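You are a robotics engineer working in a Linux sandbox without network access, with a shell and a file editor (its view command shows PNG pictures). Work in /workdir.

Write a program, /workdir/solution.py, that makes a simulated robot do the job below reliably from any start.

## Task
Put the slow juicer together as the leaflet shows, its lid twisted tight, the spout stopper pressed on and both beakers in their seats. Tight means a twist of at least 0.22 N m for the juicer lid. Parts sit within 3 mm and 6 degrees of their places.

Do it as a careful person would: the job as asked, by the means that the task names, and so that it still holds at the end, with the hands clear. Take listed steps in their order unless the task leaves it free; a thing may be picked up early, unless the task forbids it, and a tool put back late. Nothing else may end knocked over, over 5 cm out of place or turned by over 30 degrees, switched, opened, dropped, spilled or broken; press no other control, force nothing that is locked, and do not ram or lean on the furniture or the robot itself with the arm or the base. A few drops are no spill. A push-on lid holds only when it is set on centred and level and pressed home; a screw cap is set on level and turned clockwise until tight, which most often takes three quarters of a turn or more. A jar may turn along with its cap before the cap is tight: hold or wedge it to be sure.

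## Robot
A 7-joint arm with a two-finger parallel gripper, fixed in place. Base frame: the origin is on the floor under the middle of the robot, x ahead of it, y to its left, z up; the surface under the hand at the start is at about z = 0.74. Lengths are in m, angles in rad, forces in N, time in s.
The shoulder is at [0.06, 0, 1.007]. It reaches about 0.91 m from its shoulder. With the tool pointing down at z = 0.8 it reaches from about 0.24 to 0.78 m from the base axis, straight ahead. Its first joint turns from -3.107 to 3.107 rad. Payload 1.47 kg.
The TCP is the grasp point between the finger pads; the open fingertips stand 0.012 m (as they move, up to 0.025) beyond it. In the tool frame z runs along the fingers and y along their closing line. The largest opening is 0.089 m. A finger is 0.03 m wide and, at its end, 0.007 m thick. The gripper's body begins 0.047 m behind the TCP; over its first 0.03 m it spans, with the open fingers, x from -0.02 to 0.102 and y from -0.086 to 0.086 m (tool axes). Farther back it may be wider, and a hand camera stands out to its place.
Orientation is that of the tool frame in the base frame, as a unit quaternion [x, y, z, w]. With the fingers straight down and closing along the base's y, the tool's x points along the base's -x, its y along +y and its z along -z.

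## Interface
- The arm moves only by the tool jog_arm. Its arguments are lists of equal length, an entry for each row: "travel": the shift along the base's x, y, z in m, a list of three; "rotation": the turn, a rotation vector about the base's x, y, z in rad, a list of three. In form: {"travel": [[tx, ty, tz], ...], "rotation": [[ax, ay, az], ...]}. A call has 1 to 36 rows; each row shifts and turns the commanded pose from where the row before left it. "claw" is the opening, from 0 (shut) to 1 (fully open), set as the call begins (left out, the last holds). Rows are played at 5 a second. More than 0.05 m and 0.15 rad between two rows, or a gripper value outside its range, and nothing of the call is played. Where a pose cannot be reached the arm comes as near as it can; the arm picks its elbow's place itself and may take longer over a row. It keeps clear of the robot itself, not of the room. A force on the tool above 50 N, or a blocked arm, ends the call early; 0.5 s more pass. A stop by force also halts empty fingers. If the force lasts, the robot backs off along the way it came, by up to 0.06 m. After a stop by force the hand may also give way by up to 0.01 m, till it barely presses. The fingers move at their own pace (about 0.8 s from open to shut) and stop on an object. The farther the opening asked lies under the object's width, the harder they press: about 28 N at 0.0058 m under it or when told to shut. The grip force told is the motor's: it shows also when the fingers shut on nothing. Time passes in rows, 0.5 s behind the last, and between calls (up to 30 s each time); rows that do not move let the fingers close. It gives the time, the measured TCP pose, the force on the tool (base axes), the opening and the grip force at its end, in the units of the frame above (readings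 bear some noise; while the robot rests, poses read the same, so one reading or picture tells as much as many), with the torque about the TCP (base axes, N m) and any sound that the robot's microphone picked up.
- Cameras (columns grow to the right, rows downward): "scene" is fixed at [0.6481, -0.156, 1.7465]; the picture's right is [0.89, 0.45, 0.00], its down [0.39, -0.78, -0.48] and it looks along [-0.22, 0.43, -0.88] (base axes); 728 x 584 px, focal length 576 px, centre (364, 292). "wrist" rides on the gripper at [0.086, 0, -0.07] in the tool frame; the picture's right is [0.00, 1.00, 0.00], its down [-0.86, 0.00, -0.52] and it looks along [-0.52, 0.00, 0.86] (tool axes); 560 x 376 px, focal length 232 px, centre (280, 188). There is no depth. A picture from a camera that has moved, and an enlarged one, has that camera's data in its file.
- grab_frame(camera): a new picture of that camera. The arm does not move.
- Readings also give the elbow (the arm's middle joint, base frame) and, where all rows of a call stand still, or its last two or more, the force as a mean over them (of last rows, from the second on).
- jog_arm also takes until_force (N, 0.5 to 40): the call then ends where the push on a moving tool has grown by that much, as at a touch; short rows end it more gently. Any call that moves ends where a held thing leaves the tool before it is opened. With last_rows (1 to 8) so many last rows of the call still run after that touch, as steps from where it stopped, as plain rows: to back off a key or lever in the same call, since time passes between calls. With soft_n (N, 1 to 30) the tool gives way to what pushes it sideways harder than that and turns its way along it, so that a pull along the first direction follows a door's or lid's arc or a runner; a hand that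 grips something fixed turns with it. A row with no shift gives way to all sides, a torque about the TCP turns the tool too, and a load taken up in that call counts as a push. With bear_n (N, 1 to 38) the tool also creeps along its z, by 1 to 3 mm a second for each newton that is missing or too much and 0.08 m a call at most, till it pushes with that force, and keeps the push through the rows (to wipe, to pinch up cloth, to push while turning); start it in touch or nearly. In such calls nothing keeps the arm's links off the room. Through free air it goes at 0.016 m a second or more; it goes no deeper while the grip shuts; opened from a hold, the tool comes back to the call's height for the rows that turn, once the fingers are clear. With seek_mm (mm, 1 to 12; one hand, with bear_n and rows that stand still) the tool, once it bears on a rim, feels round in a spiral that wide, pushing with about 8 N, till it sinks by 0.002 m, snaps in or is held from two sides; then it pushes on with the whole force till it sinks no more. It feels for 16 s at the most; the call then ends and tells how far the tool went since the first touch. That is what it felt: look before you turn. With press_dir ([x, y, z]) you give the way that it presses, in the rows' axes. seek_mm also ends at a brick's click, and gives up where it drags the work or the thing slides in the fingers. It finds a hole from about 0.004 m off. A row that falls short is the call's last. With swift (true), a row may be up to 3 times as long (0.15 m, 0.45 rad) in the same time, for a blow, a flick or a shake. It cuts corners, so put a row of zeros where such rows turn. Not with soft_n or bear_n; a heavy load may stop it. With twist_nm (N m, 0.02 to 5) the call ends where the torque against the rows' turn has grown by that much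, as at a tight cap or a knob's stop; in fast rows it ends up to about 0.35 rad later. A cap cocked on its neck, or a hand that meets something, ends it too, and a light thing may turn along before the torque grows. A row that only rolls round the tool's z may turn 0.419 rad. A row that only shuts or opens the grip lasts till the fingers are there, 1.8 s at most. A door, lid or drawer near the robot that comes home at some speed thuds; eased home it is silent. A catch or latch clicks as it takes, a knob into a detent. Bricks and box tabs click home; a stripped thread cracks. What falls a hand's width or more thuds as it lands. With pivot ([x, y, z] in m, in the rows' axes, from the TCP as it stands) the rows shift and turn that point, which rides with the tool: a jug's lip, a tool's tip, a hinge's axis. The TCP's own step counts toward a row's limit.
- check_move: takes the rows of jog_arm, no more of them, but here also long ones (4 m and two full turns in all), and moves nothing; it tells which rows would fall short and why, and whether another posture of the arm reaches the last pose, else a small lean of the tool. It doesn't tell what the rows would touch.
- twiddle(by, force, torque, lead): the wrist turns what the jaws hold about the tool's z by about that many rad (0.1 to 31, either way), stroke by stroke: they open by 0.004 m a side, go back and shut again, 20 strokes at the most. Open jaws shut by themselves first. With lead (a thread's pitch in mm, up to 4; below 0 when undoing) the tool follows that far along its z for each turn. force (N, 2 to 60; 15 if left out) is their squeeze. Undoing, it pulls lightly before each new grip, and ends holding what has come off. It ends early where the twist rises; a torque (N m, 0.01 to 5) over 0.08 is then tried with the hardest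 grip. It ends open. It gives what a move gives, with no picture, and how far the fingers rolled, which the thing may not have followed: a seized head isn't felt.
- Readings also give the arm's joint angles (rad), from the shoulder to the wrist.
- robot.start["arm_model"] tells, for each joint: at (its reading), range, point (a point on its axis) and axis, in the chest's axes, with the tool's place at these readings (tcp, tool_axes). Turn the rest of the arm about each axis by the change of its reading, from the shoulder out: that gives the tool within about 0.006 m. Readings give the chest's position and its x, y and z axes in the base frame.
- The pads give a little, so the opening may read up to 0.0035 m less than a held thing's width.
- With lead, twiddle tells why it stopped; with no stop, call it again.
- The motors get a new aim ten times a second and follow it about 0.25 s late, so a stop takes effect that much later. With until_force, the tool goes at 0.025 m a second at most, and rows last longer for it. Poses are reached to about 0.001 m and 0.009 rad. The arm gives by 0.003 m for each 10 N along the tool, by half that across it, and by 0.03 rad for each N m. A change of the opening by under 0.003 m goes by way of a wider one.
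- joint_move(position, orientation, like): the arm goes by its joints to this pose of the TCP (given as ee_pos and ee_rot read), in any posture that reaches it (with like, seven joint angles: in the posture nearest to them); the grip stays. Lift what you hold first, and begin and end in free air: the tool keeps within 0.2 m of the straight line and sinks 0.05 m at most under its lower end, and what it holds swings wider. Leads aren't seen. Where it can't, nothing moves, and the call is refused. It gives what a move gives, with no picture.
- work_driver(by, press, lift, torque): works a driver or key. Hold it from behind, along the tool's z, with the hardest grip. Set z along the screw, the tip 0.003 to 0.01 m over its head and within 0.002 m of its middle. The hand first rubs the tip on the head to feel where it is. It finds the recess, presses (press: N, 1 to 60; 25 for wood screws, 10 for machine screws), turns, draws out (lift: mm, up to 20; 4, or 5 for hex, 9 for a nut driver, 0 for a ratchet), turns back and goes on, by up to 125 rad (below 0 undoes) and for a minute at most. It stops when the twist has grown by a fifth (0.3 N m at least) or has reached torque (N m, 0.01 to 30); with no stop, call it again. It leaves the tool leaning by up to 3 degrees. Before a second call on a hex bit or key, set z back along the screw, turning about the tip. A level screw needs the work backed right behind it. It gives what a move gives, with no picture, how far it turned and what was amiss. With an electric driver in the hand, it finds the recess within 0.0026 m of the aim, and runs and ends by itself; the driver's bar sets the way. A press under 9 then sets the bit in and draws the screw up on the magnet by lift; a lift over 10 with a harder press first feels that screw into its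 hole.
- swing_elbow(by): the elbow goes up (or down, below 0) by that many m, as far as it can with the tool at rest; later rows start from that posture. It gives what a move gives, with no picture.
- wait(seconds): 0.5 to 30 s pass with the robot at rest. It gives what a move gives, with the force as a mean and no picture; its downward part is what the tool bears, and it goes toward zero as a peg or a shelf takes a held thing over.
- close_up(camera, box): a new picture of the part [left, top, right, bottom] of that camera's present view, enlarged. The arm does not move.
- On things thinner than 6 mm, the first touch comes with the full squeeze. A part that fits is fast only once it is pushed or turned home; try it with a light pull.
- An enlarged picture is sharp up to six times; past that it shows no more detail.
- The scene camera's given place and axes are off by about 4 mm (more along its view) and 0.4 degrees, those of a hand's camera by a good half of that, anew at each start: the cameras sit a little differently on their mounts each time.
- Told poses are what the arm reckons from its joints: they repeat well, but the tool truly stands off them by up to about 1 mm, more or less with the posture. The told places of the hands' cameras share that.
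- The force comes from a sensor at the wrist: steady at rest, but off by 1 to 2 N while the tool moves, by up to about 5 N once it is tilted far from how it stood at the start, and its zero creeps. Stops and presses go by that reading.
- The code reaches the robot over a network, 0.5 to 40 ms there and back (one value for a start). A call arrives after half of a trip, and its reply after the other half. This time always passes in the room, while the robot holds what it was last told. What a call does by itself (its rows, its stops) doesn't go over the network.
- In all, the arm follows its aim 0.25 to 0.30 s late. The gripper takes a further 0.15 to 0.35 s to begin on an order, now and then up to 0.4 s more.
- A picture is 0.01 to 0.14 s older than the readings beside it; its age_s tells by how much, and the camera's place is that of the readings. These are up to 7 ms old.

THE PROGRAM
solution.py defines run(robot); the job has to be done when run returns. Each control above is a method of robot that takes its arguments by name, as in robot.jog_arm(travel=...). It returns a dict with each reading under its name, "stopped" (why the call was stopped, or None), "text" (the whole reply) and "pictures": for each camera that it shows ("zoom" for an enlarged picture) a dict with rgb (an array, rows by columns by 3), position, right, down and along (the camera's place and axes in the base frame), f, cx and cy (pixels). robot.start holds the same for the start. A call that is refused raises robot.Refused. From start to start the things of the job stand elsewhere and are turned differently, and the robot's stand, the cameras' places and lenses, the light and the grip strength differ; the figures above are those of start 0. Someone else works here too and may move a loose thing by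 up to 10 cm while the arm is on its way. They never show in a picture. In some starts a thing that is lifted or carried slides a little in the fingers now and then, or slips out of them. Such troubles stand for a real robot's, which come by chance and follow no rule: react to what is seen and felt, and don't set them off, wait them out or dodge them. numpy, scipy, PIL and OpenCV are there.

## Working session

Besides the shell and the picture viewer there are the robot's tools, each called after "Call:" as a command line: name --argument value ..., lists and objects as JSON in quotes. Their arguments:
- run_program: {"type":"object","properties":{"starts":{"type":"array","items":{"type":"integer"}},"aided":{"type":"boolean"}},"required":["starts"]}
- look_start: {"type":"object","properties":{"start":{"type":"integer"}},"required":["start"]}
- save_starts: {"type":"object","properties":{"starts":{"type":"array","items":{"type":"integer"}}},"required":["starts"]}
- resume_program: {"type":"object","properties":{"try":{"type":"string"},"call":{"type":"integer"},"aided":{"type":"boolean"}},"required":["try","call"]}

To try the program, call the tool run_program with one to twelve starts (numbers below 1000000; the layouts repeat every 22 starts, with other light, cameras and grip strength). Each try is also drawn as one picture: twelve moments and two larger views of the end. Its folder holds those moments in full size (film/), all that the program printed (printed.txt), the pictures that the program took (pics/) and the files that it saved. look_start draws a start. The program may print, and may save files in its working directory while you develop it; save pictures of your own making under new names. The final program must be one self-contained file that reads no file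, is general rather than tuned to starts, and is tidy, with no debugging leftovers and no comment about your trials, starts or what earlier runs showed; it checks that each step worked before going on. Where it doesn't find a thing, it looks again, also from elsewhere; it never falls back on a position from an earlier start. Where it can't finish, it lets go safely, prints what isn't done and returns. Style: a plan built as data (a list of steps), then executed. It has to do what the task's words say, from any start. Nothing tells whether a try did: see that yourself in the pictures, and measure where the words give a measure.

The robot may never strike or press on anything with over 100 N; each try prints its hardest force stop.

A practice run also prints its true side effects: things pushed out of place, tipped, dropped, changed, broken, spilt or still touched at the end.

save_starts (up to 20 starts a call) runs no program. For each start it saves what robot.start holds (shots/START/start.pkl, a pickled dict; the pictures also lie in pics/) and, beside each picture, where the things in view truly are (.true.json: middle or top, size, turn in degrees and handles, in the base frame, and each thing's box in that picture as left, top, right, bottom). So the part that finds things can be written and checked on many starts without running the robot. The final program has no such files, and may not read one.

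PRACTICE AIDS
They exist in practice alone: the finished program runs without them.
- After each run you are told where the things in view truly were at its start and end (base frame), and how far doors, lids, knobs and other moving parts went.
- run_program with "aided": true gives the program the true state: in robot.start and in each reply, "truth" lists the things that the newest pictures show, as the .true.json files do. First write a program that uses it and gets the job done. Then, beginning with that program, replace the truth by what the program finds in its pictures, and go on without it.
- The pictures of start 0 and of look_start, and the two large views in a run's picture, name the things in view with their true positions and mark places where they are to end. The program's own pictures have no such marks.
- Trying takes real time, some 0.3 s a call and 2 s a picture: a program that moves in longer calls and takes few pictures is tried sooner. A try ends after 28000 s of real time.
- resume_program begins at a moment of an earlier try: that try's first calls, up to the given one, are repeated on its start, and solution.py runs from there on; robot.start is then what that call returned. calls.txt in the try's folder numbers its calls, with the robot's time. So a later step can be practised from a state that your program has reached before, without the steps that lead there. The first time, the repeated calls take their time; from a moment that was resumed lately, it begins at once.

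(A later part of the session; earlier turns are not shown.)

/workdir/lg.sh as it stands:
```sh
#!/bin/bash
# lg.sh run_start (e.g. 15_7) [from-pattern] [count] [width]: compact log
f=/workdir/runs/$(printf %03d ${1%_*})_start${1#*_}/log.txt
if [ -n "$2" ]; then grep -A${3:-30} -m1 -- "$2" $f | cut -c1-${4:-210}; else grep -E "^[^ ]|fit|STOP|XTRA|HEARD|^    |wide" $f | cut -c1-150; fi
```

```bash
cd /workdir; ./lg.sh 16_7 "== 14" 140 200 | cut -c1-190
```

```text
== 14 tighten lid call 302 509.0 714
  #303 jog_a t=513.6 n=18 claw=0.61 [477.5, 503.6, 1047.7] F [0.8, 0.4, 0.1] M [-0.06, 0.13, 0.03] gap 54.5 0.2 q37 0.752 -1.049   
  #304 jog_a t=514.4 n=1  [477.7, 502.0, 1038.2] F [0.2, 0.2, 0.1] M [-0.06, 0.03, 0.02] gap 54.5 0.1 q37 0.763 -1.045   
  #305 jog_a t=516.8 n=9 until_force=5 [477.4, 502.2, 1004.5] F [0.2, 0.4, 0.4] M [-0.07, 0.03, 0.02] gap 54.5 0.0 q37 0.817 -1.023   
  #306 jog_a t=518.7 n=1 claw=0.00 [477.8, 502.2, 1004.2] F [-0.2, -0.2, 0.0] M [-0.06, 0.07, 0.01] gap 39.3 27.7 q37 0.815 -1.023   
  #307 jog_a t=522.0 n=14 bear_n=6 press_dir=[0, 0, -1] twist_nm=0.38 [475.8, 501.9, 1003.5] F [0.9, -0.6, 5.2] M [-0.15, -0.03, 0.07] gap 38.9 27.5 q37 0.714 -0.429   
    twist False 3.41 40.0
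  #308 jog_a t=525.4 n=14 bear_n=6 press_dir=[0, 0, -1] twist_nm=0.34 [473.5, 502.8, 1002.4] F [0.6, -1.4, 5.8] M [-0.12, -0.04, 0.04] gap 38.9 27.1 q37 0.581 0.175   
    twist False 2.32 10.0
  #309 jog_a t=528.8 n=14 bear_n=6 press_dir=[0, 0, -1] twist_nm=0.37 [472.2, 504.7, 1001.8] F [1.1, -1.5, 5.5] M [-0.06, 0.08, 0.05] gap 38.9 27.1 q37 0.443 0.789   
    twist False 1.73 20.0
  #310 jog_a t=532.1 n=14 bear_n=6 press_dir=[0, 0, -1] twist_nm=0.36 [472.2, 507.1, 1000.8] F [1.3, -2.8, 4.9] M [-0.07, 0.03, 0.02] gap 38.9 27.3 q37 0.311 1.375   
    twist False 0.72 -10.0
  #311 jog_a t=533.7 n=1 claw=0.61 [472.2, 507.0, 1000.8] F [0.4, 0.2, 0.0] M [-0.03, 0.06, 0.01] gap 54.5 0.1 q37 0.311 1.375   
  #312 jog_a t=535.3 n=5  [470.3, 508.6, 1039.2] F [0.8, -0.1, -0.2] M [0.01, 0.13, 0.01] gap 54.5 0.1 q37 0.304 1.353   
  #313 jog_a t=541.4 n=27 claw=0.61 [478.7, 502.4, 1044.4] F [0.5, 0.6, 0.1] M [-0.1, 0.08, 0.03] gap 54.5 0.1 q37 0.681 -1.073   
  #314 jog_a t=542.2 n=1  [478.8, 502.3, 1035.5] F [0.9, 0.1, -0.2] M [-0.01, 0.15, 0.02] gap 54.5 0.0 q37 0.688 -1.073   
  #315 jog_a t=544.5 n=9 until_force=5 [479.1, 502.2, 1000.5] F [0.4, 0.4, 0.0] M [-0.08, 0.06, 0.02] gap 54.5 0.1 q37 0.74 -1.051   
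  #316 jog_a t=546.9 n=1 claw=0.00 [479.0, 502.3, 1000.7] F [-1.8, -1.4, 0.7] M [-0.1, 0.1, 0.02] gap 39.6 28.1 q37 0.74 -1.049   
  #317 jog_a t=551.4 n=14 bear_n=6 press_dir=[0, 0, -1] twist_nm=0.38 [475.5, 501.5, 999.9] F [-2.8, -2.8, 5.3] M [-0.21, 0.14, 0.36] gap 39.6 27.4 q37 0.641 -0.466   
    twist False -0.07 330.0
  #318 jog_a t=553.1 n=14 bear_n=6 press_dir=[0, 0, -1] twist_nm=0.08 [475.1, 501.5, 999.6] F [-0.3, -0.5, 0.2] M [-0.04, 0.05, 0.01] gap 39.6 27.9 q37 0.607 -0.311  STOP row 5: the torque g
    twist True -0.36 -20.0
  #319 jog_a t=554.3 n=1 claw=0.61 [475.1, 501.5, 999.6] F [0.5, 0.5, 0.1] M [-0.1, 0.09, 0.0] gap 54.5 0.1 q37 0.609 -0.319   
  #320 jog_a t=555.9 n=5  [474.5, 502.1, 1042.7] F [0.4, 0.8, -0.1] M [-0.13, 0.07, 0.02] gap 54.5 0.0 q37 0.606 -0.326   
  fit116 lid 0.60 d [0.2 -0.2 0.3] [-0.0 -0.1 -0.0] at [475.8 505.3 161.9] 0.3s err [-0.2 -0.8 -0.1] tilt 0/0.1
    seated [ 0.19 -0.23  0.27] lean 0.1 share 0.60
== 15 set in hopper call 322 556.9 781
  #323 jog_a t=562.4 n=22 claw=0.17 [49.9, 629.6, 888.4] F [0.4, 0.5, -0.3] M [-0.06, 0.09, 0.06] gap 15.2 0.0 q37 0.834 0.487   
  fit117 hopper 0.88 d [1.3 -0.3 -0.1] [0.0 0.0 0.0] at [28.6 667.6 -0.1] 0.1s err [0.6 -1.4 -0.1] tilt 0/0.0
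  #326 jog_a t=565.2 n=5  [63.4, 609.1, 809.5] F [0.1, 0.4, 0.3] M [-0.09, 0.01, 0.03] gap 15.2 0.0 q37 0.871 0.34   
  fit118 hopper 0.76 d [-0.2 -0.0 0.1] [0.0 0.0 0.0] at [28.3 667.6 0.0] 0.2s err [0.3 -1.4 0.0] tilt 0/0.0
  #329 jog_a t=567.4 n=1  [60.0, 613.8, 803.0] F [0.4, 0.6, -0.2] M [-0.07, 0.08, 0.07] gap 15.2 0.1 q37 0.843 0.342   
  #330 jog_a t=569.3 n=7 until_force=5 [51.6, 628.9, 784.0] F [0.1, 0.6, 0.0] M [-0.1, 0.04, 0.05] gap 15.2 0.0 q37 0.789 0.344   
  #331 jog_a t=570.7 n=1 claw=0.00 [51.6, 629.0, 784.5] F [-0.3, 1.0, 1.9] M [-0.04, 0.13, 0.06] gap 4.3 26.0 q37 0.796 0.34   
  #332 jog_a t=572.0 n=4  [51.8, 628.9, 828.9] F [0.2, 0.7, -0.5] M [-0.11, 0.04, 0.06] gap 4.3 26.3 q37 0.799 0.394   
  #333 jog_a t=577.1 n=22  [489.6, 461.3, 1070.4] F [0.2, 0.7, -0.3] M [-0.14, 0.04, 0.04] gap 4.3 25.6 q37 0.586 0.164   
  fit119 hopper 0.69 d [-0.2 0.2 -0.4] [-1.2 -0.2 -0.3] at [475.7 503.3 285.7] 0.3s err [-0.5 -1.3 0.7] tilt 1/1.2
  fit120 base 0.72 d [1.2 -0.6 -0.0] [0.0 -0.0 -0.1] at [475.8 503.8 0.3] 0.7s err [-0.2 -1.2 0.3] tilt 0/0.0 yaw -44.0/-43.6
  #336 jog_a t=584.2 n=8 until_force=8 [490.1, 460.9, 1050.2] F [0.1, 0.6, -0.3] M [-0.13, 0.03, 0.04] gap 4.3 25.7 q37 0.588 0.119   
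  fit121 hopper 0.78 d [0.0 0.2 -0.3] [-0.2 0.2 -0.0] at [477.3 503.2 266.8] 0.4s err [0.2 -1.7 0.8] tilt 0/0.2
  fit122 lid 0.51 d [0.2 0.4 -0.1] [0.0 -0.0 0.0] at [476.0 504.3 161.5] 0.3s err [-0.0 -1.6 -0.5] tilt 0/0.0
  #339 jog_a t=586.7 n=1  [489.4, 460.8, 1050.7] F [0.3, 0.4, 0.4] M [-0.16, 0.04, 0.04] gap 4.3 26.1 q37 0.592 0.11   
  #340 jog_a t=587.7 n=2  [489.5, 461.1, 1050.4] F [0.1, 0.7, -0.2] M [-0.14, 0.03, 0.03] gap 4.3 25.9 q37 0.59 0.112   
  #341 jog_a t=590.4 n=12 until_force=4 [489.7, 461.2, 1031.7] F [0.4, 0.9, 0.5] M [-0.1, 0.06, 0.06] gap 4.3 25.9 q37 0.59 0.082  STOP row 11: the force on the tool changed by as much  
    lowered 1.53
  #342 jog_a t=591.5 n=1 claw=0.17 [489.7, 461.2, 1031.7] F [0.2, 0.7, 0.0] M [-0.11, 0.05, 0.06] gap 14.9 0.1 q37 0.59 0.082   
  #343 jog_a t=592.9 n=4  [496.2, 439.0, 1058.1] F [0.0, 0.6, -0.3] M [-0.08, 0.04, 0.02] gap 14.9 0.1 q37 0.583 0.079   
  fit123 hopper 0.80 d [0.5 -0.6 1.0] [-0.2 -0.1 0.0] at [476.6 503.8 248.0] 0.3s err [0.5 -2.1 -0.0] tilt 0/0.2
    seated [ 0.45 -0.6   0.96] lean 0.2 share 0.80
== 16 set in pusher call 345 593.9 815
  #346 jog_a t=597.5 n=13 claw=0.36 [439.4, 246.2, 892.9] F [0.3, 0.4, 0.0] M [-0.07, 0.07, 0.0] gap 32.0 0.0 q37 0.599 -0.019   
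  fit124 pusher 0.79 d [-0.1 0.3 -0.1] [0.0 0.0 0.0] at [445.1 248.4 -0.1] 0.1s err [-0.7 -0.6 -0.1] tilt 0/0.0
  #349 jog_a t=600.1 n=4  [439.5, 245.6, 868.9] F [0.4, 0.8, 0.1] M [-0.12, 0.07, -0.01] gap 32.0 0.1 q37 0.606 0.01   
  fit125 pusher 0.81 d [0.1 0.1 -0.0] [0.0 0.0 0.0] at [445.1 248.4 -0.1] 0.2s err [-0.7 -0.6 -0.1] tilt 0/0.0
  #352 jog_a t=602.0 n=1  [439.9, 245.7, 860.0] F [0.4, 0.6, -0.3] M [-0.1, 0.05, -0.01] gap 32.0 0.2 q37 0.609 0.038   
  #353 jog_a t=604.0 n=7 until_force=5 [439.5, 245.9, 834.7] F [0.2, 0.4, 0.0] M [-0.07, 0.05, 0.0] gap 32.0 0.1 q37 0.599 0.138   
  #354 jog_a t=605.4 n=1 claw=0.00 [439.5, 245.9, 834.7] F [0.2, 0.5, -0.1] M [-0.07, 0.05, -0.01] gap 22.1 27.7 q37 0.6 0.136   
  #355 jog_a t=606.7 n=4  [439.3, 245.5, 879.5] F [0.4, 0.6, -0.1] M [-0.09, 0.07, 0.0] gap 22.1 28.1 q37 0.597 -0.012   
  #356 jog_a t=610.8 n=16  [472.4, 499.5, 1146.6] F [0.2, 0.3, -0.3] M [-0.05, 0.04, 0.01] gap 22.1 28.2 q37 0.717 0.253   
  fit126 pusher 0.60 d [0.2 -0.1 0.6] [0.0 1.1 0.0] at [478.1 504.6 311.6] 0.2s err [0.6 -0.6 5.6] tilt 1/0.9
  fit127 base 0.66 d [-1.2 0.6 0.0] [-0.0 -0.0 -0.0] at [475.3 505.1 0.3] 0.8s err [-0.7 0.1 0.3] tilt 0/0.0 yaw -44.0/-43.6
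  #359 jog_a t=614.7 n=4 until_force=8 [472.3, 500.0, 1128.2] F [0.7, 0.2, -0.6] M [-0.03, 0.1, 0.03] gap 22.1 27.8 q37 0.721 0.26   
  fit128 pusher 0.62 d [2.1 -0.1 1.5] [0.0 -4.3 -0.0] at [473.8 502.1 290.9] 0.2s err [0.0 -0.6 3.8] tilt 1/4.0
  fit129 hopper 0.97 d [-0.4 -0.1 0.5] [0.0 -0.0 0.0] at [475.8 504.9 247.5] 0.2s err [-0.2 -1.1 -0.5] tilt 0/0.0
  #362 jog_a t=617.1 n=1  [469.9, 498.2, 1128.8] F [0.1, 0.7, -0.4] M [-0.1, 0.03, 0.0] gap 22.1 27.5 q37 0.744 0.264   
  #363 jog_a t=623.9 n=33 until_force=4 [469.6, 498.3, 1061.4] F [1.0, 1.3, 0.0] M [-0.04, 0.08, 0.01] gap 22.1 27.8 q37 0.773 0.297  STOP row 31: the force on the tool changed by as much  
    lowered 5.39
  fit130 pusher 0.79 d [-0.2 0.1 0.2] [0.0 -1.5 0.0] at [473.5 503.3 224.5] 0.3s err [-0.4 -0.8 3.5] tilt 2/1.7
  #366 jog_a t=632.2 n=32 bear_n=3 press_dir=[0, 0, -1] [469.8, 498.4, 1061.3] F [0.8, 1.1, 2.6] M [-0.13, 0.1, 0.01] gap 22.1 27.6 q37 0.77 0.295   
  #367 jog_a t=633.4 n=6 until_force=4 [470.1, 498.9, 1060.8] F [0.2, 1.4, 1.0] M [-0.06, -0.03, 0.0] gap 22.1 27.1 q37 0.766 0.295  STOP row 4: the force on the tool changed by as much a 
    lowered 4.51
  fit131 pusher 0.85 d [-0.2 0.1 0.3] [-0.0 -1.3 -0.0] at [472.6 502.3 223.9] 0.3s err [-0.7 -1.0 2.8] tilt 0/2.8
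  #370 jog_a t=641.7 n=32 bear_n=3 press_dir=[0, 0, -1] [469.7, 498.2, 1060.8] F [0.3, 0.9, 2.5] M [-0.1, 0.03, 0.0] gap 22.1 28.6 q37 0.763 0.295   
  #371 jog_a t=642.9 n=5 until_force=4 [469.7, 498.1, 1060.8] F [0.1, 0.9, 1.1] M [-0.08, -0.03, -0.02] gap 22.1 27.6 q37 0.761 0.293  STOP row 3: the force on the tool changed by as much a 
    lowered 4.13
  fit132 pusher 0.87 d [1.8 0.1 -3.1] [-0.0 -1.9 0.0] at [472.1 500.8 227.1] 0.3s err [-0.2 -0.5 5.9] tilt 0/4.9
  #374 jog_a t=651.1 n=32 bear_n=3 press_dir=[0, 0, -1] [469.7, 498.4, 1060.7] F [0.8, 1.0, 2.8] M [-0.14, 0.01, 0.0] gap 22.1 28.2 q37 0.757 0.293   
set in pusher: the pusher does not go into its seat
  #375 jog_a t=654.1 n=12  [469.1, 498.6, 1127.6] F [0.5, 1.0, -0.6] M [-0.16, 0.07, -0.01] gap 22.1 27.7 q37 0.75 0.267   
  #376 jog_a t=658.9 n=20  [523.7, 188.4, 957.6] F [0.4, 0.2, -0.2] M [-0.07, 0.08, 0.02] gap 22.1 27.7 q37 0.583 -1.091   
  fit133 pusher 0.81 d [-2.4 0.0 5.7] [-0.0 4.7 -0.0] at [531.9 201.8 119.6] 0.3s err [0.2 -1.1 0.5] tilt 5/4.7
  #379 jog_a t=662.0 n=6  [526.0, 192.5, 853.8] F [0.2, 0.4, -0.5] M [-0.06, 0.03, 0.02] gap 21.5 28.0 q37 0.595 -0.963   
  #380 jog_a t=664.0 n=10 until_force=4 [526.2, 192.6, 841.4] F [0.4, 0.7, 0.2] M [-0.12, 0.04, 0.0] gap 21.5 27.9 q37 0.586 -0.956  STOP row 8: the force on the tool changed by as much a 
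  #381 jog_a t=665.2 n=1 claw=0.36 [526.2, 192.6, 841.4] F [0.5, 0.6, 0.1] M [-0.12, 0.09, 0.02] gap 31.7 0.1 q37 0.586 -0.956   
  #382 jog_a t=666.6 n=4  [526.1, 192.6, 875.8] F [0.1, 0.7, 0.1] M [-0.12, 0.02, 0.0] gap 31.7 0.0 q37 0.6 -0.967   
  #383 jog_a t=669.3 n=10 claw=0.36 [524.3, 195.3, 892.3] F [0.2, 0.4, 0.1] M [-0.06, 0.04, 0.0] gap 31.7 0.1 q37 0.553 -0.155   
  fit134 pusher 0.78 d [0.4 1.0 -0.0] [0.0 0.0 0.0] at [529.1 199.5 -0.0] 0.2s err [-0.8 -0.4 -0.0] tilt 0/0.0
  #386 jog_a t=671.9 n=4  [523.4, 197.3, 868.8] F [0.7, 0.6, -0.2] M [-0.1, 0.1, 0.0] gap 31.7 0.1 q37 0.541 -0.11   
  fit135 pusher 0.80 d [-0.2 0.0 -0.0] [0.0 0.0 0.0] at [529.0 199.3 -0.1] 0.2s err [-0.9 -0.5 -0.1] tilt 0/0.0
  #389 jog_a t=673.8 n=1  [522.9, 197.1, 859.3] F [0.3, 0.8, -0.6] M [-0.11, 0.04, -0.02] gap 31.7 0.0 q37 0.534 -0.091   
  #390 jog_a t=675.8 n=7 until_force=5 [523.3, 196.1, 834.5] F [0.6, 0.6, 0.1] M [-0.1, 0.09, 0.01] gap 31.7 0.1 q37 0.494 -0.028   
  #391 jog_a t=677.2 n=1 claw=0.00 [523.3, 196.1, 834.5] F [0.5, 0.6, 0.4] M [-0.09, 0.09, 0.01] gap 22.1 28.0 q37 0.494 -0.028   
  #392 jog_a t=678.5 n=4  [523.5, 196.7, 879.5] F [0.7, 0.7, -0.7] M [-0.1, 0.09, 0.0] gap 22.1 27.4 q37 0.539 -0.117   
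  #393 jog_a t=682.9 n=18  [471.4, 500.5, 1146.6] F [0.7, 0.6, -0.3] M [-0.09, 0.12, 0.01] gap 22.1 28.0 q37 0.735 0.271   
  fit136 pusher 0.70 d [-0.0 -0.0 0.1] [0.0 0.3 0.0] at [476.1 504.9 312.0] 0.2s err [-0.9 -0.1 0.0] tilt 0/0.3
  fit137 base 0.69 d [-0.1 -0.3 0.1] [0.0 0.0 0.0] at [475.0 504.9 0.4] 0.9s err [-0.9 -0.0 0.4] tilt 0/0.1 yaw -44.0/-43.6
  #396 jog_a t=686.9 n=4 until_force=8 [471.2, 500.1, 1127.0] F [0.6, 0.4, -0.4] M [-0.06, 0.09, 0.02] gap 22.1 27.7 q37 0.742 0.267   
  fit138 pusher 0.73 d [-0.0 0.0 -0.0] [0.0 0.1 -0.0] at [475.3 504.8 292.3] 0.3s err [-0.4 -0.1 -0.7] tilt 0/0.2
  fit139 hopper 0.99 d [-1.0 0.1 0.1] [0.0 -0.0 -0.0] at [474.5 504.5 247.7] 0.2s err [-0.5 -0.5 -0.3] tilt 0/0.1
  #399 jog_a t=689.1 n=1  [470.3, 500.0, 1126.7] F [0.5, 0.7, -0.2] M [-0.11, 0.09, 0.0] gap 22.1 28.2 q37 0.74 0.278   
  #400 jog_a t=696.3 n=33 until_force=4 [470.4, 500.5, 1055.4] F [0.2, 0.0, 0.4] M [-0.03, 0.05, 0.02] gap 22.1 27.4 q37 0.735 0.304  STOP row 33: the force on the tool changed by as much  
    lowered 1.07
  #401 jog_a t=698.0 n=1 claw=0.36 [470.4, 500.6, 1055.4] F [0.4, 0.3, -0.2] M [-0.05, 0.06, 0.01] gap 31.7 0.1 q37 0.735 0.304   
  #402 jog_a t=699.4 n=4  [470.3, 499.8, 1089.3] F [0.1, 0.7, -0.5] M [-0.11, 0.01, -0.01] gap 31.7 0.1 q37 0.731 0.288   
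  fit140 pusher 0.75 d [0.5 0.3 1.5] [0.1 -0.0 -0.0] at [474.7 505.1 221.2] 0.2s err [-0.1 -0.8 0.2] tilt 0/0.1
    seated [0.53 0.3  1.52] lean 0.1 share 0.75
== 17 stand clear of the juicer call 404 700.4 987
  #405 jog_a t=703.6 n=8  [425.9, 342.3, 1159.5] F [0.5, 0.5, -0.1] M [-0.07, 0.06, 0.01] gap 31.7 0.0 q37 0.548 -0.218   
The juicer is put together.
real 989
```

View /workdir/runs/016_start7/film.png

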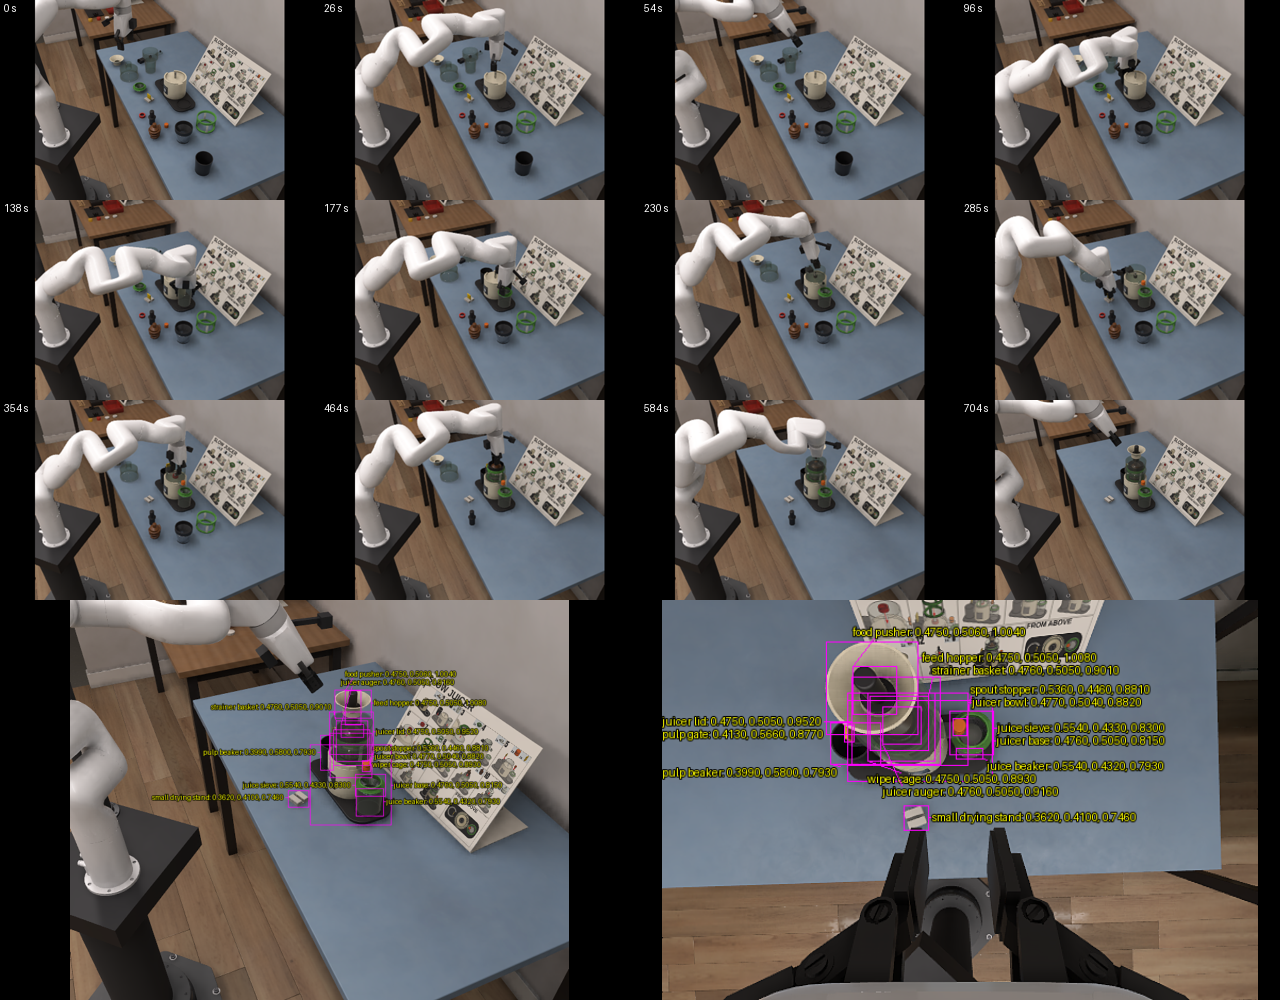

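```bash
cd /workdir; ./lg.sh 16_19 "== 8" 90 200 | grep -vE "^  #.*n=[0-9]+  \[" | cut -c1-170
```

```text
== 8 set in gate call 166 286.7 442
  #167 jog_a t=292.0 n=21 claw=0.43 [435.5, 197.0, 891.7] F [-0.1, 0.0, 0.5] M [-0.01, -0.01, 0.01] gap 38.1 0.1 q37 0.225 -0.585   
  fit88 gate 1.00 d [1.2 -0.2 -0.0] [0.0 0.0 0.1] at [437.4 201.1 4.0] 0.2s err [-0.6 0.1 -0.0] tilt 0/0.0 yaw -36.0/54.1
  fit89 gate 0.99 d [-0.2 -0.0 0.0] [0.0 0.0 -0.1] at [437.3 200.9 4.0] 0.2s err [-0.7 -0.1 -0.0] tilt 0/0.0 yaw -36.0/54.0
  #174 jog_a t=298.7 n=6 until_force=5 [436.0, 197.6, 791.9] F [0.1, 0.0, 0.1] M [0.0, 0.02, 0.01] gap 38.1 0.1 q37 0.227 -0.569   
  #175 jog_a t=299.8 n=1 claw=0.00 [436.1, 197.9, 792.8] F [0.0, 0.1, 1.2] M [0.0, 0.04, 0.02] gap 26.1 28.2 q37 0.23 -0.576   
  fit90 gate 0.96 d [-0.1 0.1 -0.2] [-0.0 -0.8 -0.1] at [418.5 442.9 194.2] 0.2s err [-0.6 0.0 0.2] tilt 0/0.7 yaw 45.0/135.4
  fit91 base 0.68 d [-0.2 0.4 0.2] [-0.0 0.0 0.3] at [479.9 381.9 -0.3] 0.9s err [-1.1 0.0 -0.3] tilt 0/0.1 yaw -45.0/-44.7
  #180 jog_a t=311.6 n=5 until_force=8 [420.9, 440.8, 930.0] F [-0.2, 0.3, 0.4] M [-0.05, -0.04, 0.01] gap 26.1 28.3 q37 0.356 -1.515   
  fit92 gate 0.97 d [0.1 0.1 -0.0] [-0.0 0.6 0.1] at [418.3 443.6 141.5] 0.2s err [-0.7 -0.5 -0.5] tilt 1/0.4 yaw 45.0/135.3
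  fit93 bowl 0.45 d [1.8 -0.1 0.4] [-0.0 0.0 0.1] at [480.9 381.4 114.8] 0.5s err [-0.6 -0.0 0.3] tilt 0/0.0 yaw -44.0/-44.3
  #185 jog_a t=318.1 n=13 until_force=4 [422.1, 439.7, 907.5] F [0.1, 0.2, 0.3] M [-0.02, 0.01, 0.01] gap 26.1 27.7 q37 0.354 -1.518  STOP row 12: the force on the tool c
    lowered 1.15
  #186 jog_a t=319.5 n=1 claw=0.43 [422.0, 439.5, 907.4] F [0.2, -0.2, 0.4] M [0.03, 0.02, 0.01] gap 38.1 0.1 q37 0.354 -1.518   
  fit94 gate 0.87 d [0.7 -0.6 3.2] [-0.0 0.3 0.4] at [418.7 442.9 120.9] 0.2s err [-1.4 0.9 1.9] tilt 0/0.3 yaw 46.0/136.1
    seated [ 0.68 -0.58  3.19] lean 0.3 share 0.87
set in gate: the gate is not seen in its seat
  #190 jog_a t=324.4 n=8 claw=0.43 [421.5, 440.1, 947.6] F [0.3, 0.0, 0.5] M [0.0, 0.04, 0.01] gap 38.1 0.1 q37 0.37 -1.52   
  fit95 gate 0.90 d [-0.2 0.0 -0.0] [0.0 -0.0 0.4] at [418.8 442.8 120.9] 0.3s err [-1.2 0.8 1.9] tilt 0/0.3 yaw 46.0/136.6
  fit96 gate 0.94 d [0.1 0.1 -0.0] [0.0 -0.0 -0.8] at [418.7 442.8 120.9] 0.2s err [-1.3 0.8 1.9] tilt 0/0.3 yaw 46.0/135.8
  #197 jog_a t=331.9 n=6 until_force=5 [421.6, 440.5, 909.7] F [0.0, -0.2, 0.6] M [0.02, -0.01, 0.01] gap 38.1 0.1 q37 0.37 -1.506   
  #198 jog_a t=333.2 n=1 claw=0.00 [421.6, 440.5, 909.6] F [0.3, 0.0, 0.5] M [-0.01, 0.04, 0.02] gap 26.1 27.8 q37 0.37 -1.506   
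  fit97 gate 0.96 d [-0.1 0.0 0.4] [0.0 -0.8 -0.1] at [419.9 441.6 194.5] 0.2s err [-1.3 0.9 1.5] tilt 0/1.1 yaw 45.0/135.9
  fit98 base 0.68 d [-0.2 0.2 0.4] [0.0 0.0 0.0] at [479.9 382.2 0.1] 0.8s err [-1.1 0.3 0.1] tilt 0/0.1 yaw -45.0/-44.7
  #203 jog_a t=341.2 n=5 until_force=8 [421.7, 439.6, 931.1] F [0.2, 0.0, 0.7] M [-0.02, 0.02, 0.02] gap 26.1 28.4 q37 0.386 -1.518   
  fit99 gate 0.99 d [0.0 -0.0 -0.1] [0.0 0.7 0.0] at [418.6 442.6 142.7] 0.2s err [-1.3 0.4 1.7] tilt 1/0.8 yaw 45.0/135.6
  fit100 bowl 0.44 d [-0.2 -0.6 0.3] [-0.0 0.0 -0.6] at [480.3 381.4 115.5] 0.5s err [-1.2 -0.0 1.0] tilt 0/0.0 yaw -45.0/-44.9
  #207 jog_a t=346.7 n=13 until_force=4 [421.9, 439.9, 909.5] F [-0.4, -0.2, 1.7] M [-0.01, -0.02, 0.01] gap 26.1 28.0 q37 0.38 -1.503  STOP row 12: the force on the tool
    lowered 1.97
  #208 jog_a t=348.1 n=1 claw=0.43 [421.9, 439.9, 909.5] F [0.1, 0.2, 0.5] M [-0.03, 0.01, 0.02] gap 38.1 0.1 q37 0.38 -1.503   
  fit101 gate 0.75 d [-0.5 -0.3 1.1] [0.1 0.3 0.0] at [419.3 442.5 119.5] 0.2s err [-0.7 -0.4 0.5] tilt 0/0.3 yaw 45.0/135.2
    seated [-0.49 -0.3   1.06] lean 0.3 share 0.75
== 9 set in ring call 211 350.3 530
  #212 jog_a t=362.1 n=36 claw=0.44 [486.4, 251.6, 978.7] F [0.0, -0.2, 0.5] M [0.04, 0.0, 0.01] gap 38.7 0.1 q37 -0.03 2.182   
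  #213 jog_a t=364.2 n=8 claw=0.44 [488.1, 231.0, 889.1] F [0.1, 0.0, 0.0] M [0.0, 0.02, 0.03] gap 38.7 0.1 q37 -0.045 2.585   
  fit102 ring 0.86 d [0.0 1.7 -0.0] [0.0 0.0 0.0] at [487.8 233.0 -0.0] 0.1s err [-1.0 -0.0 -0.0] tilt 0/0.0
  fit103 ring 0.91 d [0.5 -0.0 -0.0] [0.0 0.0 0.0] at [488.3 233.0 -0.0] 0.2s err [-0.5 -0.0 -0.0] tilt 0/0.0
  #220 jog_a t=370.6 n=4 until_force=5 [488.8, 233.0, 769.1] F [-0.1, -0.1, 0.1] M [0.02, -0.01, 0.01] gap 38.7 0.1 q37 -0.082 2.543   
  #221 jog_a t=371.8 n=1 claw=0.00 [488.9, 232.7, 769.2] F [0.1, 0.0, 0.1] M [0.0, 0.01, 0.01] gap 32.1 28.0 q37 -0.086 2.55   
  fit104 ring 0.74 d [-2.0 0.0 1.5] [-0.0 -0.1 0.0] at [480.9 379.7 193.8] 0.2s err [-0.2 -1.1 -2.2] tilt 1/0.1
  fit105 base 0.64 d [0.3 -0.2 -0.2] [-0.0 0.0 0.2] at [479.9 381.8 -0.2] 0.9s err [-1.1 -0.0 -0.2] tilt 0/0.1 yaw -45.0/-44.5
  #227 jog_a t=387.4 n=4 until_force=8 [480.0, 382.5, 945.9] F [0.0, -0.1, 0.2] M [0.03, 0.01, 0.01] gap 32.1 27.4 q37 0.302 -1.031   
  fit106 ring 0.77 d [-0.0 0.0 0.1] [-0.0 -0.1 0.0] at [480.0 381.5 175.7] 0.2s err [-0.0 -1.3 -2.3] tilt 1/0.0
  fit107 bowl 0.49 d [-0.2 0.1 -0.5] [-0.0 0.0 0.7] at [480.3 381.2 114.8] 0.5s err [-0.2 -0.2 0.3] tilt 0/0.0 yaw -45.0/-44.0
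  #234 jog_a t=397.5 n=26 until_force=4 [480.6, 382.8, 902.2] F [0.3, -0.4, 0.4] M [0.02, 0.04, 0.01] gap 32.1 27.9 q37 0.297 -1.019  STOP row 21: the force on the tool c
    lowered 11.35
  fit108 ring 0.96 d [0.3 -0.0 -0.4] [0.0 0.7 0.0] at [480.6 381.9 132.4] 0.4s err [-0.4 -1.9 -1.6] tilt 0/0.7
  #237 jog_a t=406.0 n=32 bear_n=3 press_dir=[0, 0, -1] [480.8, 382.6, 888.6] F [0.5, -1.3, 2.9] M [0.0, 0.04, 0.01] gap 32.1 28.0 q37 0.297 -1.014   
  #238 jog_a t=407.1 n=3 until_force=4 [480.5, 382.5, 888.6] F [0.4, -0.7, 1.2] M [0.0, 0.02, 0.01] gap 32.1 27.8 q37 0.297 -1.014  STOP row 3: the force on the tool chan
    lowered -1.91
  #239 jog_a t=408.6 n=1 claw=0.44 [480.5, 382.5, 888.6] F [0.1, -0.1, 0.4] M [0.02, 0.01, 0.01] gap 38.7 0.1 q37 0.297 -1.016   
  fit109 ring 0.78 d [-0.5 -0.1 -3.9] [0.0 0.2 -0.0] at [480.6 380.7 116.2] 0.2s err [0.5 -2.0 -3.8] tilt 0/0.2
    seated [-0.54 -0.13 -3.88] lean 0.2 share 0.78
set in ring: the ring is not seen in its seat
set in ring: there is no way to grasp the ring
set in ring: there is no way to grasp the ring
set in ring: there is no way to grasp the ring
set in ring: there is no way to grasp the ring
set in ring: there is no way to grasp the ring
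== 17 stand clear of the juicer call 242 410.8 653
Not done: set in ring; set in cage; set in basket; set in auger; set in lid; tighten lid; set in hopper; set in pusher
real 666
```

```bash
cd /workdir; cat mont.py; ./lg.sh 16_3 "== 12" 120 200 | grep -vE "^  #.*n=[0-9]+  \[" | cut -c1-170 | head -75
```

```text
import sys, cv2, numpy as np
def mont(files, out, cols=2, scale=1.0, label=True):
    ims=[cv2.imread(f) if isinstance(f,str) else f for f in files]
    h=max(i.shape[0] for i in ims); w=max(i.shape[1] for i in ims)
    rows=(len(ims)+cols-1)//cols
    M=np.zeros((rows*h,cols*w,3),np.uint8)
    for k,i in enumerate(ims):
        r,c=divmod(k,cols); M[r*h:r*h+i.shape[0],c*w:c*w+i.shape[1]]=i
        if label and isinstance(files[k],str): cv2.putText(M,'/'.join(files[k].split('/')[-3:]),(c*w+4,r*h+16),0,0.5,(0,255,255),1)
    if scale!=1: M=cv2.resize(M,None,fx=scale,fy=scale,interpolation=cv2.INTER_AREA if scale<1 else cv2.INTER_CUBIC)
    cv2.imwrite(out,M)
if __name__=='__main__':
    mont(sys.argv[4:],sys.argv[1],int(sys.argv[2]),float(sys.argv[3]))
== 12 set in auger call 296 486.4 694
  #297 jog_a t=490.8 n=14 claw=0.35 [613.8, 299.7, 891.7] F [-0.6, 0.0, 0.6] M [0.01, -0.08, 0.0] gap 31.7 0.0 q37 0.243 0.065   
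  fit111 auger 0.73 d [3.7 -0.3 0.1] [0.0 0.0 0.0] at [620.6 301.0 0.1] 0.1s err [-0.3 0.0 0.1] tilt 0/0.0
  fit112 auger 0.65 d [0.6 0.2 0.1] [0.0 0.0 0.0] at [621.2 301.2 0.2] 0.2s err [0.3 0.2 0.2] tilt 0/0.0
  #304 jog_a t=496.9 n=5 until_force=5 [617.6, 299.4, 836.3] F [-0.6, 0.3, 0.0] M [-0.03, -0.1, -0.02] gap 31.7 0.0 q37 0.225 0.075   
  #305 jog_a t=498.0 n=1 claw=0.00 [617.6, 299.3, 836.3] F [-0.7, 0.0, -0.2] M [-0.03, -0.13, -0.01] gap 17.5 28.3 q37 0.223 0.075   
  fit113 auger 0.61 d [-1.9 -0.2 0.1] [0.0 6.4 0.0] at [479.7 471.2 226.7] 0.2s err [1.9 1.9 0.5] tilt 0/6.1
  fit114 base 0.69 d [0.0 -0.2 -0.0] [-0.0 0.0 -0.1] at [474.5 466.6 0.0] 0.9s err [-1.3 0.6 0.0] tilt 0/0.2 yaw -55.0/-54.6
  #310 jog_a t=507.0 n=4 until_force=8 [475.3, 467.3, 1043.2] F [-0.8, 0.2, -1.1] M [-0.01, -0.12, 0.01] gap 17.5 27.8 q37 0.379 0.063   
  fit115 auger 0.67 d [0.1 -0.1 0.0] [0.0 -0.1 0.0] at [476.0 467.7 207.0] 0.2s err [2.0 2.7 -0.0] tilt 6/0.3
  fit116 basket 0.75 d [-0.4 -0.2 0.2] [0.0 -0.0 -0.0] at [475.4 466.4 119.7] 0.4s err [-0.6 0.4 -0.3] tilt 0/0.0
  #314 jog_a t=515.1 n=33 until_force=4 [475.2, 466.6, 988.3] F [-0.4, 0.4, 0.6] M [-0.03, -0.08, 0.0] gap 17.5 27.5 q37 0.375 0.072  STOP row 26: the force on the tool c
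    lowered 18.36
  fit117 auger 0.69 d [0.1 -0.0 -0.3] [0.0 0.3 -0.0] at [476.1 467.5 152.5] 0.2s err [2.0 2.3 0.5] tilt 6/0.6
  #317 jog_a t=523.3 n=32 bear_n=3 press_dir=[0, 0, -1] [475.3, 467.0, 988.0] F [-0.7, -0.2, 2.6] M [-0.02, -0.14, 0.0] gap 17.5 27.9 q37 0.375 0.07   
  #318 jog_a t=524.5 n=11 until_force=4 [475.3, 467.1, 988.0] F [-0.5, 0.1, 0.8] M [0.01, -0.14, 0.0] gap 17.5 28.0 q37 0.375 0.07  STOP row 3: the force on the tool chan
    lowered 18.37
  fit118 auger 0.69 d [-1.1 -0.0 0.6] [0.0 4.3 0.0] at [478.9 471.5 151.7] 0.2s err [2.9 4.0 -0.4] tilt 5/4.6
  #321 jog_a t=532.8 n=32 bear_n=3 press_dir=[0, 0, -1] [474.5, 466.8, 970.6] F [-1.1, 0.5, -0.9] M [-0.07, -0.16, 0.0] gap 17.5 28.0 q37 0.372 0.073   
  #322 jog_a t=534.0 n=4 until_force=4 [474.6, 466.9, 970.6] F [-0.4, 0.2, 0.2] M [0.01, -0.09, 0.0] gap 17.5 28.5 q37 0.372 0.073  STOP row 3: the force on the tool chan
    lowered 0.55
  #323 jog_a t=535.1 n=1 claw=0.35 [474.6, 466.9, 970.6] F [-0.7, 0.0, 0.0] M [0.0, -0.11, 0.0] gap 30.7 0.0 q37 0.372 0.073   
  fit119 auger 0.66 d [1.5 1.1 2.8] [0.4 0.4 -0.0] at [475.6 468.2 136.5] 0.2s err [1.1 1.4 2.5] tilt 0/0.6
    seated [1.47 1.06 2.78] lean 0.6 share 0.66
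set in auger: the auger is not seen in its seat
  #327 jog_a t=540.3 n=6 claw=0.35 [475.0, 465.7, 1012.2] F [-0.4, -0.2, 0.4] M [0.04, -0.06, 0.01] gap 30.7 0.0 q37 0.436 -0.211   
  fit120 auger 0.63 d [-0.5 0.1 0.0] [0.0 -0.0 -0.0] at [475.2 467.9 136.6] 0.2s err [0.7 1.1 2.6] tilt 0/0.6
  fit121 auger 0.69 d [0.0 0.1 0.1] [-0.0 -0.0 0.0] at [475.1 468.0 136.6] 0.2s err [0.6 1.2 2.6] tilt 0/0.6
  #334 jog_a t=546.4 n=5 until_force=5 [474.1, 464.8, 972.9] F [-0.7, 0.4, 0.2] M [-0.05, -0.11, -0.01] gap 30.7 0.1 q37 0.431 -0.211   
  #335 jog_a t=547.7 n=1 claw=0.00 [473.9, 464.7, 972.8] F [-0.8, 0.2, -0.2] M [-0.02, -0.07, 0.0] gap 17.2 27.9 q37 0.433 -0.213   
  fit122 auger 0.57 d [1.9 0.1 -3.5] [-0.0 1.5 -0.0] at [478.3 469.5 230.3] 0.2s err [2.6 3.7 5.2] tilt 1/1.6
  fit123 base 0.73 d [-0.1 0.0 -0.0] [-0.0 0.0 0.0] at [474.5 466.7 0.0] 0.9s err [-1.3 0.7 0.0] tilt 0/0.2 yaw -55.0/-54.6
  #340 jog_a t=556.0 n=4 until_force=8 [472.2, 462.1, 1039.0] F [-0.5, 0.3, -1.0] M [-0.03, -0.08, -0.01] gap 17.2 27.7 q37 0.387 0.059   
  fit124 auger 0.62 d [2.0 -0.0 -3.0] [0.0 -7.0 -0.0] at [471.3 461.1 209.7] 0.2s err [0.5 2.4 8.4] tilt 2/7.1
  fit125 basket 0.68 d [-0.1 0.1 0.1] [0.0 -0.0 -0.0] at [475.3 466.5 119.8] 0.4s err [-0.7 0.5 -0.2] tilt 0/0.0
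  #346 jog_a t=566.6 n=33 until_force=4 [469.9, 459.7, 972.8] F [-0.8, 0.4, 0.1] M [0.05, -0.15, -0.03] gap 17.2 27.7 q37 0.387 0.068  STOP row 28: the force on the tool 
    lowered 9.88
  fit126 auger 0.73 d [-0.1 0.2 -0.3] [-0.0 0.0 -0.0] at [476.2 466.8 143.9] 0.2s err [1.0 1.9 8.9] tilt 4/0.4
  #349 jog_a t=574.8 n=32 bear_n=3 press_dir=[0, 0, -1] [469.4, 459.4, 972.8] F [-0.4, 0.1, 2.4] M [-0.04, -0.09, -0.03] gap 17.2 28.1 q37 0.387 0.07   
  #350 jog_a t=576.1 n=8 until_force=4 [469.7, 459.9, 972.8] F [0.2, 0.9, 1.3] M [-0.01, -0.11, -0.01] gap 17.2 28.3 q37 0.387 0.07  STOP row 4: the force on the tool cha
    lowered 10.19
  fit127 auger 0.72 d [0.0 0.2 -0.0] [-0.0 0.1 0.0] at [476.3 467.1 143.8] 0.3s err [2.1 2.1 9.8] tilt 3/0.4
  #353 jog_a t=584.3 n=32 bear_n=3 press_dir=[0, 0, -1] [469.0, 459.5, 972.6] F [-0.8, 0.3, 2.4] M [-0.02, -0.08, -0.02] gap 17.2 27.6 q37 0.387 0.068   
  #354 jog_a t=585.6 n=8 until_force=4 [469.3, 459.9, 972.5] F [-0.5, 0.7, 0.8] M [0.04, -0.14, -0.01] gap 17.2 28.1 q37 0.387 0.07  STOP row 4: the force on the tool cha
    lowered 9.94
  fit128 auger 0.74 d [-0.0 -0.0 -0.1] [0.0 -0.2 -0.0] at [476.2 467.1 143.8] 0.3s err [2.0 2.1 9.8] tilt 3/0.4
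  #357 jog_a t=593.8 n=32 bear_n=3 press_dir=[0, 0, -1] [468.9, 459.6, 972.6] F [-0.8, 0.2, 2.7] M [0.0, -0.08, -0.02] gap 17.2 28.6 q37 0.387 0.066   
set in auger: the auger does not go into its seat
  fit129 auger 0.75 d [0.0 -0.0 0.5] [-0.0 -0.0 -0.0] at [582.9 133.7 124.3] 0.2s err [2.1 0.6 9.3] tilt 4/0.2
  #363 jog_a t=605.7 n=10 until_force=4 [574.2, 130.9, 839.0] F [-0.6, 0.1, 0.0] M [0.0, -0.06, -0.01] gap 17.2 28.3 q37 0.108 0.009  STOP row 5: the force on the tool ch
  #364 jog_a t=606.8 n=1 claw=0.35 [574.2, 130.9, 839.0] F [-0.6, -0.1, 0.1] M [0.03, -0.1, 0.0] gap 31.7 0.0 q37 0.108 0.009   
  #366 jog_a t=610.3 n=6 claw=0.35 [579.3, 132.8, 891.7] F [-0.6, -0.1, 0.0] M [0.02, -0.09, 0.02] gap 31.7 0.0 q37 0.113 0.01   
  fit130 auger 0.67 d [-2.1 0.2 0.0] [0.0 0.0 -0.0] at [581.2 133.3 0.0] 0.1s err [-0.7 0.3 0.0] tilt 0/0.0
  fit131 auger 0.69 d [0.2 0.1 0.0] [0.0 0.0 -0.0] at [581.3 133.5 0.1] 0.2s err [-0.6 0.5 0.1] tilt 0/0.0
  #373 jog_a t=616.3 n=5 until_force=5 [577.2, 132.0, 836.2] F [-0.7, -0.1, 0.2] M [0.02, -0.1, 0.01] gap 31.7 0.0 q37 0.106 0.024   
  #374 jog_a t=617.6 n=1 claw=0.00 [577.2, 131.9, 836.3] F [-0.5, -0.3, 0.1] M [0.01, -0.1, 0.01] gap 17.2 28.0 q37 0.105 0.026   
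  fit132 auger 0.60 d [-2.1 0.0 7.7] [-0.0 7.7 -0.0] at [481.2 472.8 219.9] 0.2s err [1.7 2.6 -0.5] tilt 0/7.7
  fit133 base 0.71 d [-0.0 0.0 0.0] [-0.0 0.0 0.0] at [474.5 466.7 0.1] 0.8s err [-1.3 0.7 0.1] tilt 0/0.2 yaw -55.0/-54.6
  #379 jog_a t=630.4 n=9 until_force=8 [475.5, 468.0, 1050.5] F [-0.7, 0.0, -1.4] M [0.02, -0.11, 0.01] gap 17.2 28.1 q37 0.372 0.065   
  fit134 auger 0.69 d [1.2 -0.1 -0.7] [0.0 -2.2 -0.0] at [474.1 465.6 207.6] 0.2s err [1.1 1.8 -0.5] tilt 8/2.0
  fit135 basket 0.76 d [-0.0 -0.1 0.1] [0.0 -0.0 0.0] at [475.4 466.4 120.0] 0.4s err [-0.6 0.4 -0.0] tilt 0/0.0
  #383 jog_a t=638.3 n=33 until_force=4 [475.3, 466.4, 994.6] F [-0.5, 0.1, 0.1] M [-0.04, -0.06, 0.0] gap 17.2 27.5 q37 0.375 0.068  STOP row 25: the force on the tool c
    lowered 17.54
  fit136 auger 0.70 d [0.2 -0.0 -0.6] [0.0 0.6 0.0] at [476.1 467.6 152.2] 0.2s err [2.1 2.3 0.2] tilt 6/0.6
  #386 jog_a t=646.6 n=32 bear_n=3 press_dir=[0, 0, -1] [475.2, 466.2, 976.9] F [-1.1, -0.9, 2.3] M [-0.02, -0.02, -0.01] gap 17.2 27.8 q37 0.374 0.072   
  #387 jog_a t=647.7 n=4 until_force=4 [475.4, 466.4, 977.0] F [-0.2, -0.1, 0.4] M [0.03, -0.07, 0.0] gap 17.2 28.2 q37 0.374 0.072  STOP row 3: the force on the tool cha
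    lowered 0.51
  #388 jog_a t=648.8 n=1 claw=0.35 [475.1, 465.5, 977.1] F [-0.5, 0.2, 0.0] M [-0.01, -0.08, -0.01] gap 31.7 0.0 q37 0.374 0.072   
  fit137 auger 0.73 d [1.4 0.1 3.0] [0.2 0.5 -0.0] at [476.2 467.6 137.0] 0.2s err [0.7 1.9 3.0] tilt 0/0.6
    seated [1.43 0.11 2.96] lean 0.6 share 0.73
set in auger: the auger is not seen in its seat
  #392 jog_a t=653.6 n=4 claw=0.35 [474.6, 465.1, 1011.9] F [-0.6, 0.5, 0.3] M [-0.06, -0.09, -0.01] gap 31.7 0.0 q37 0.382 0.066   
  fit138 auger 0.70 d [-0.4 -0.0 -0.0] [0.0 0.0 0.0] at [476.0 467.3 136.9] 0.2s err [0.4 1.6 2.9] tilt 0/0.6
  fit139 auger 0.75 d [0.0 0.1 0.0] [0.0 -0.0 0.0] at [476.0 467.4 136.9] 0.2s err [0.4 1.7 2.9] tilt 0/0.6
  #399 jog_a t=659.7 n=5 until_force=5 [473.8, 465.3, 973.5] F [-0.5, -0.2, -0.2] M [0.06, -0.08, -0.01] gap 31.7 0.0 q37 0.379 0.068   
```

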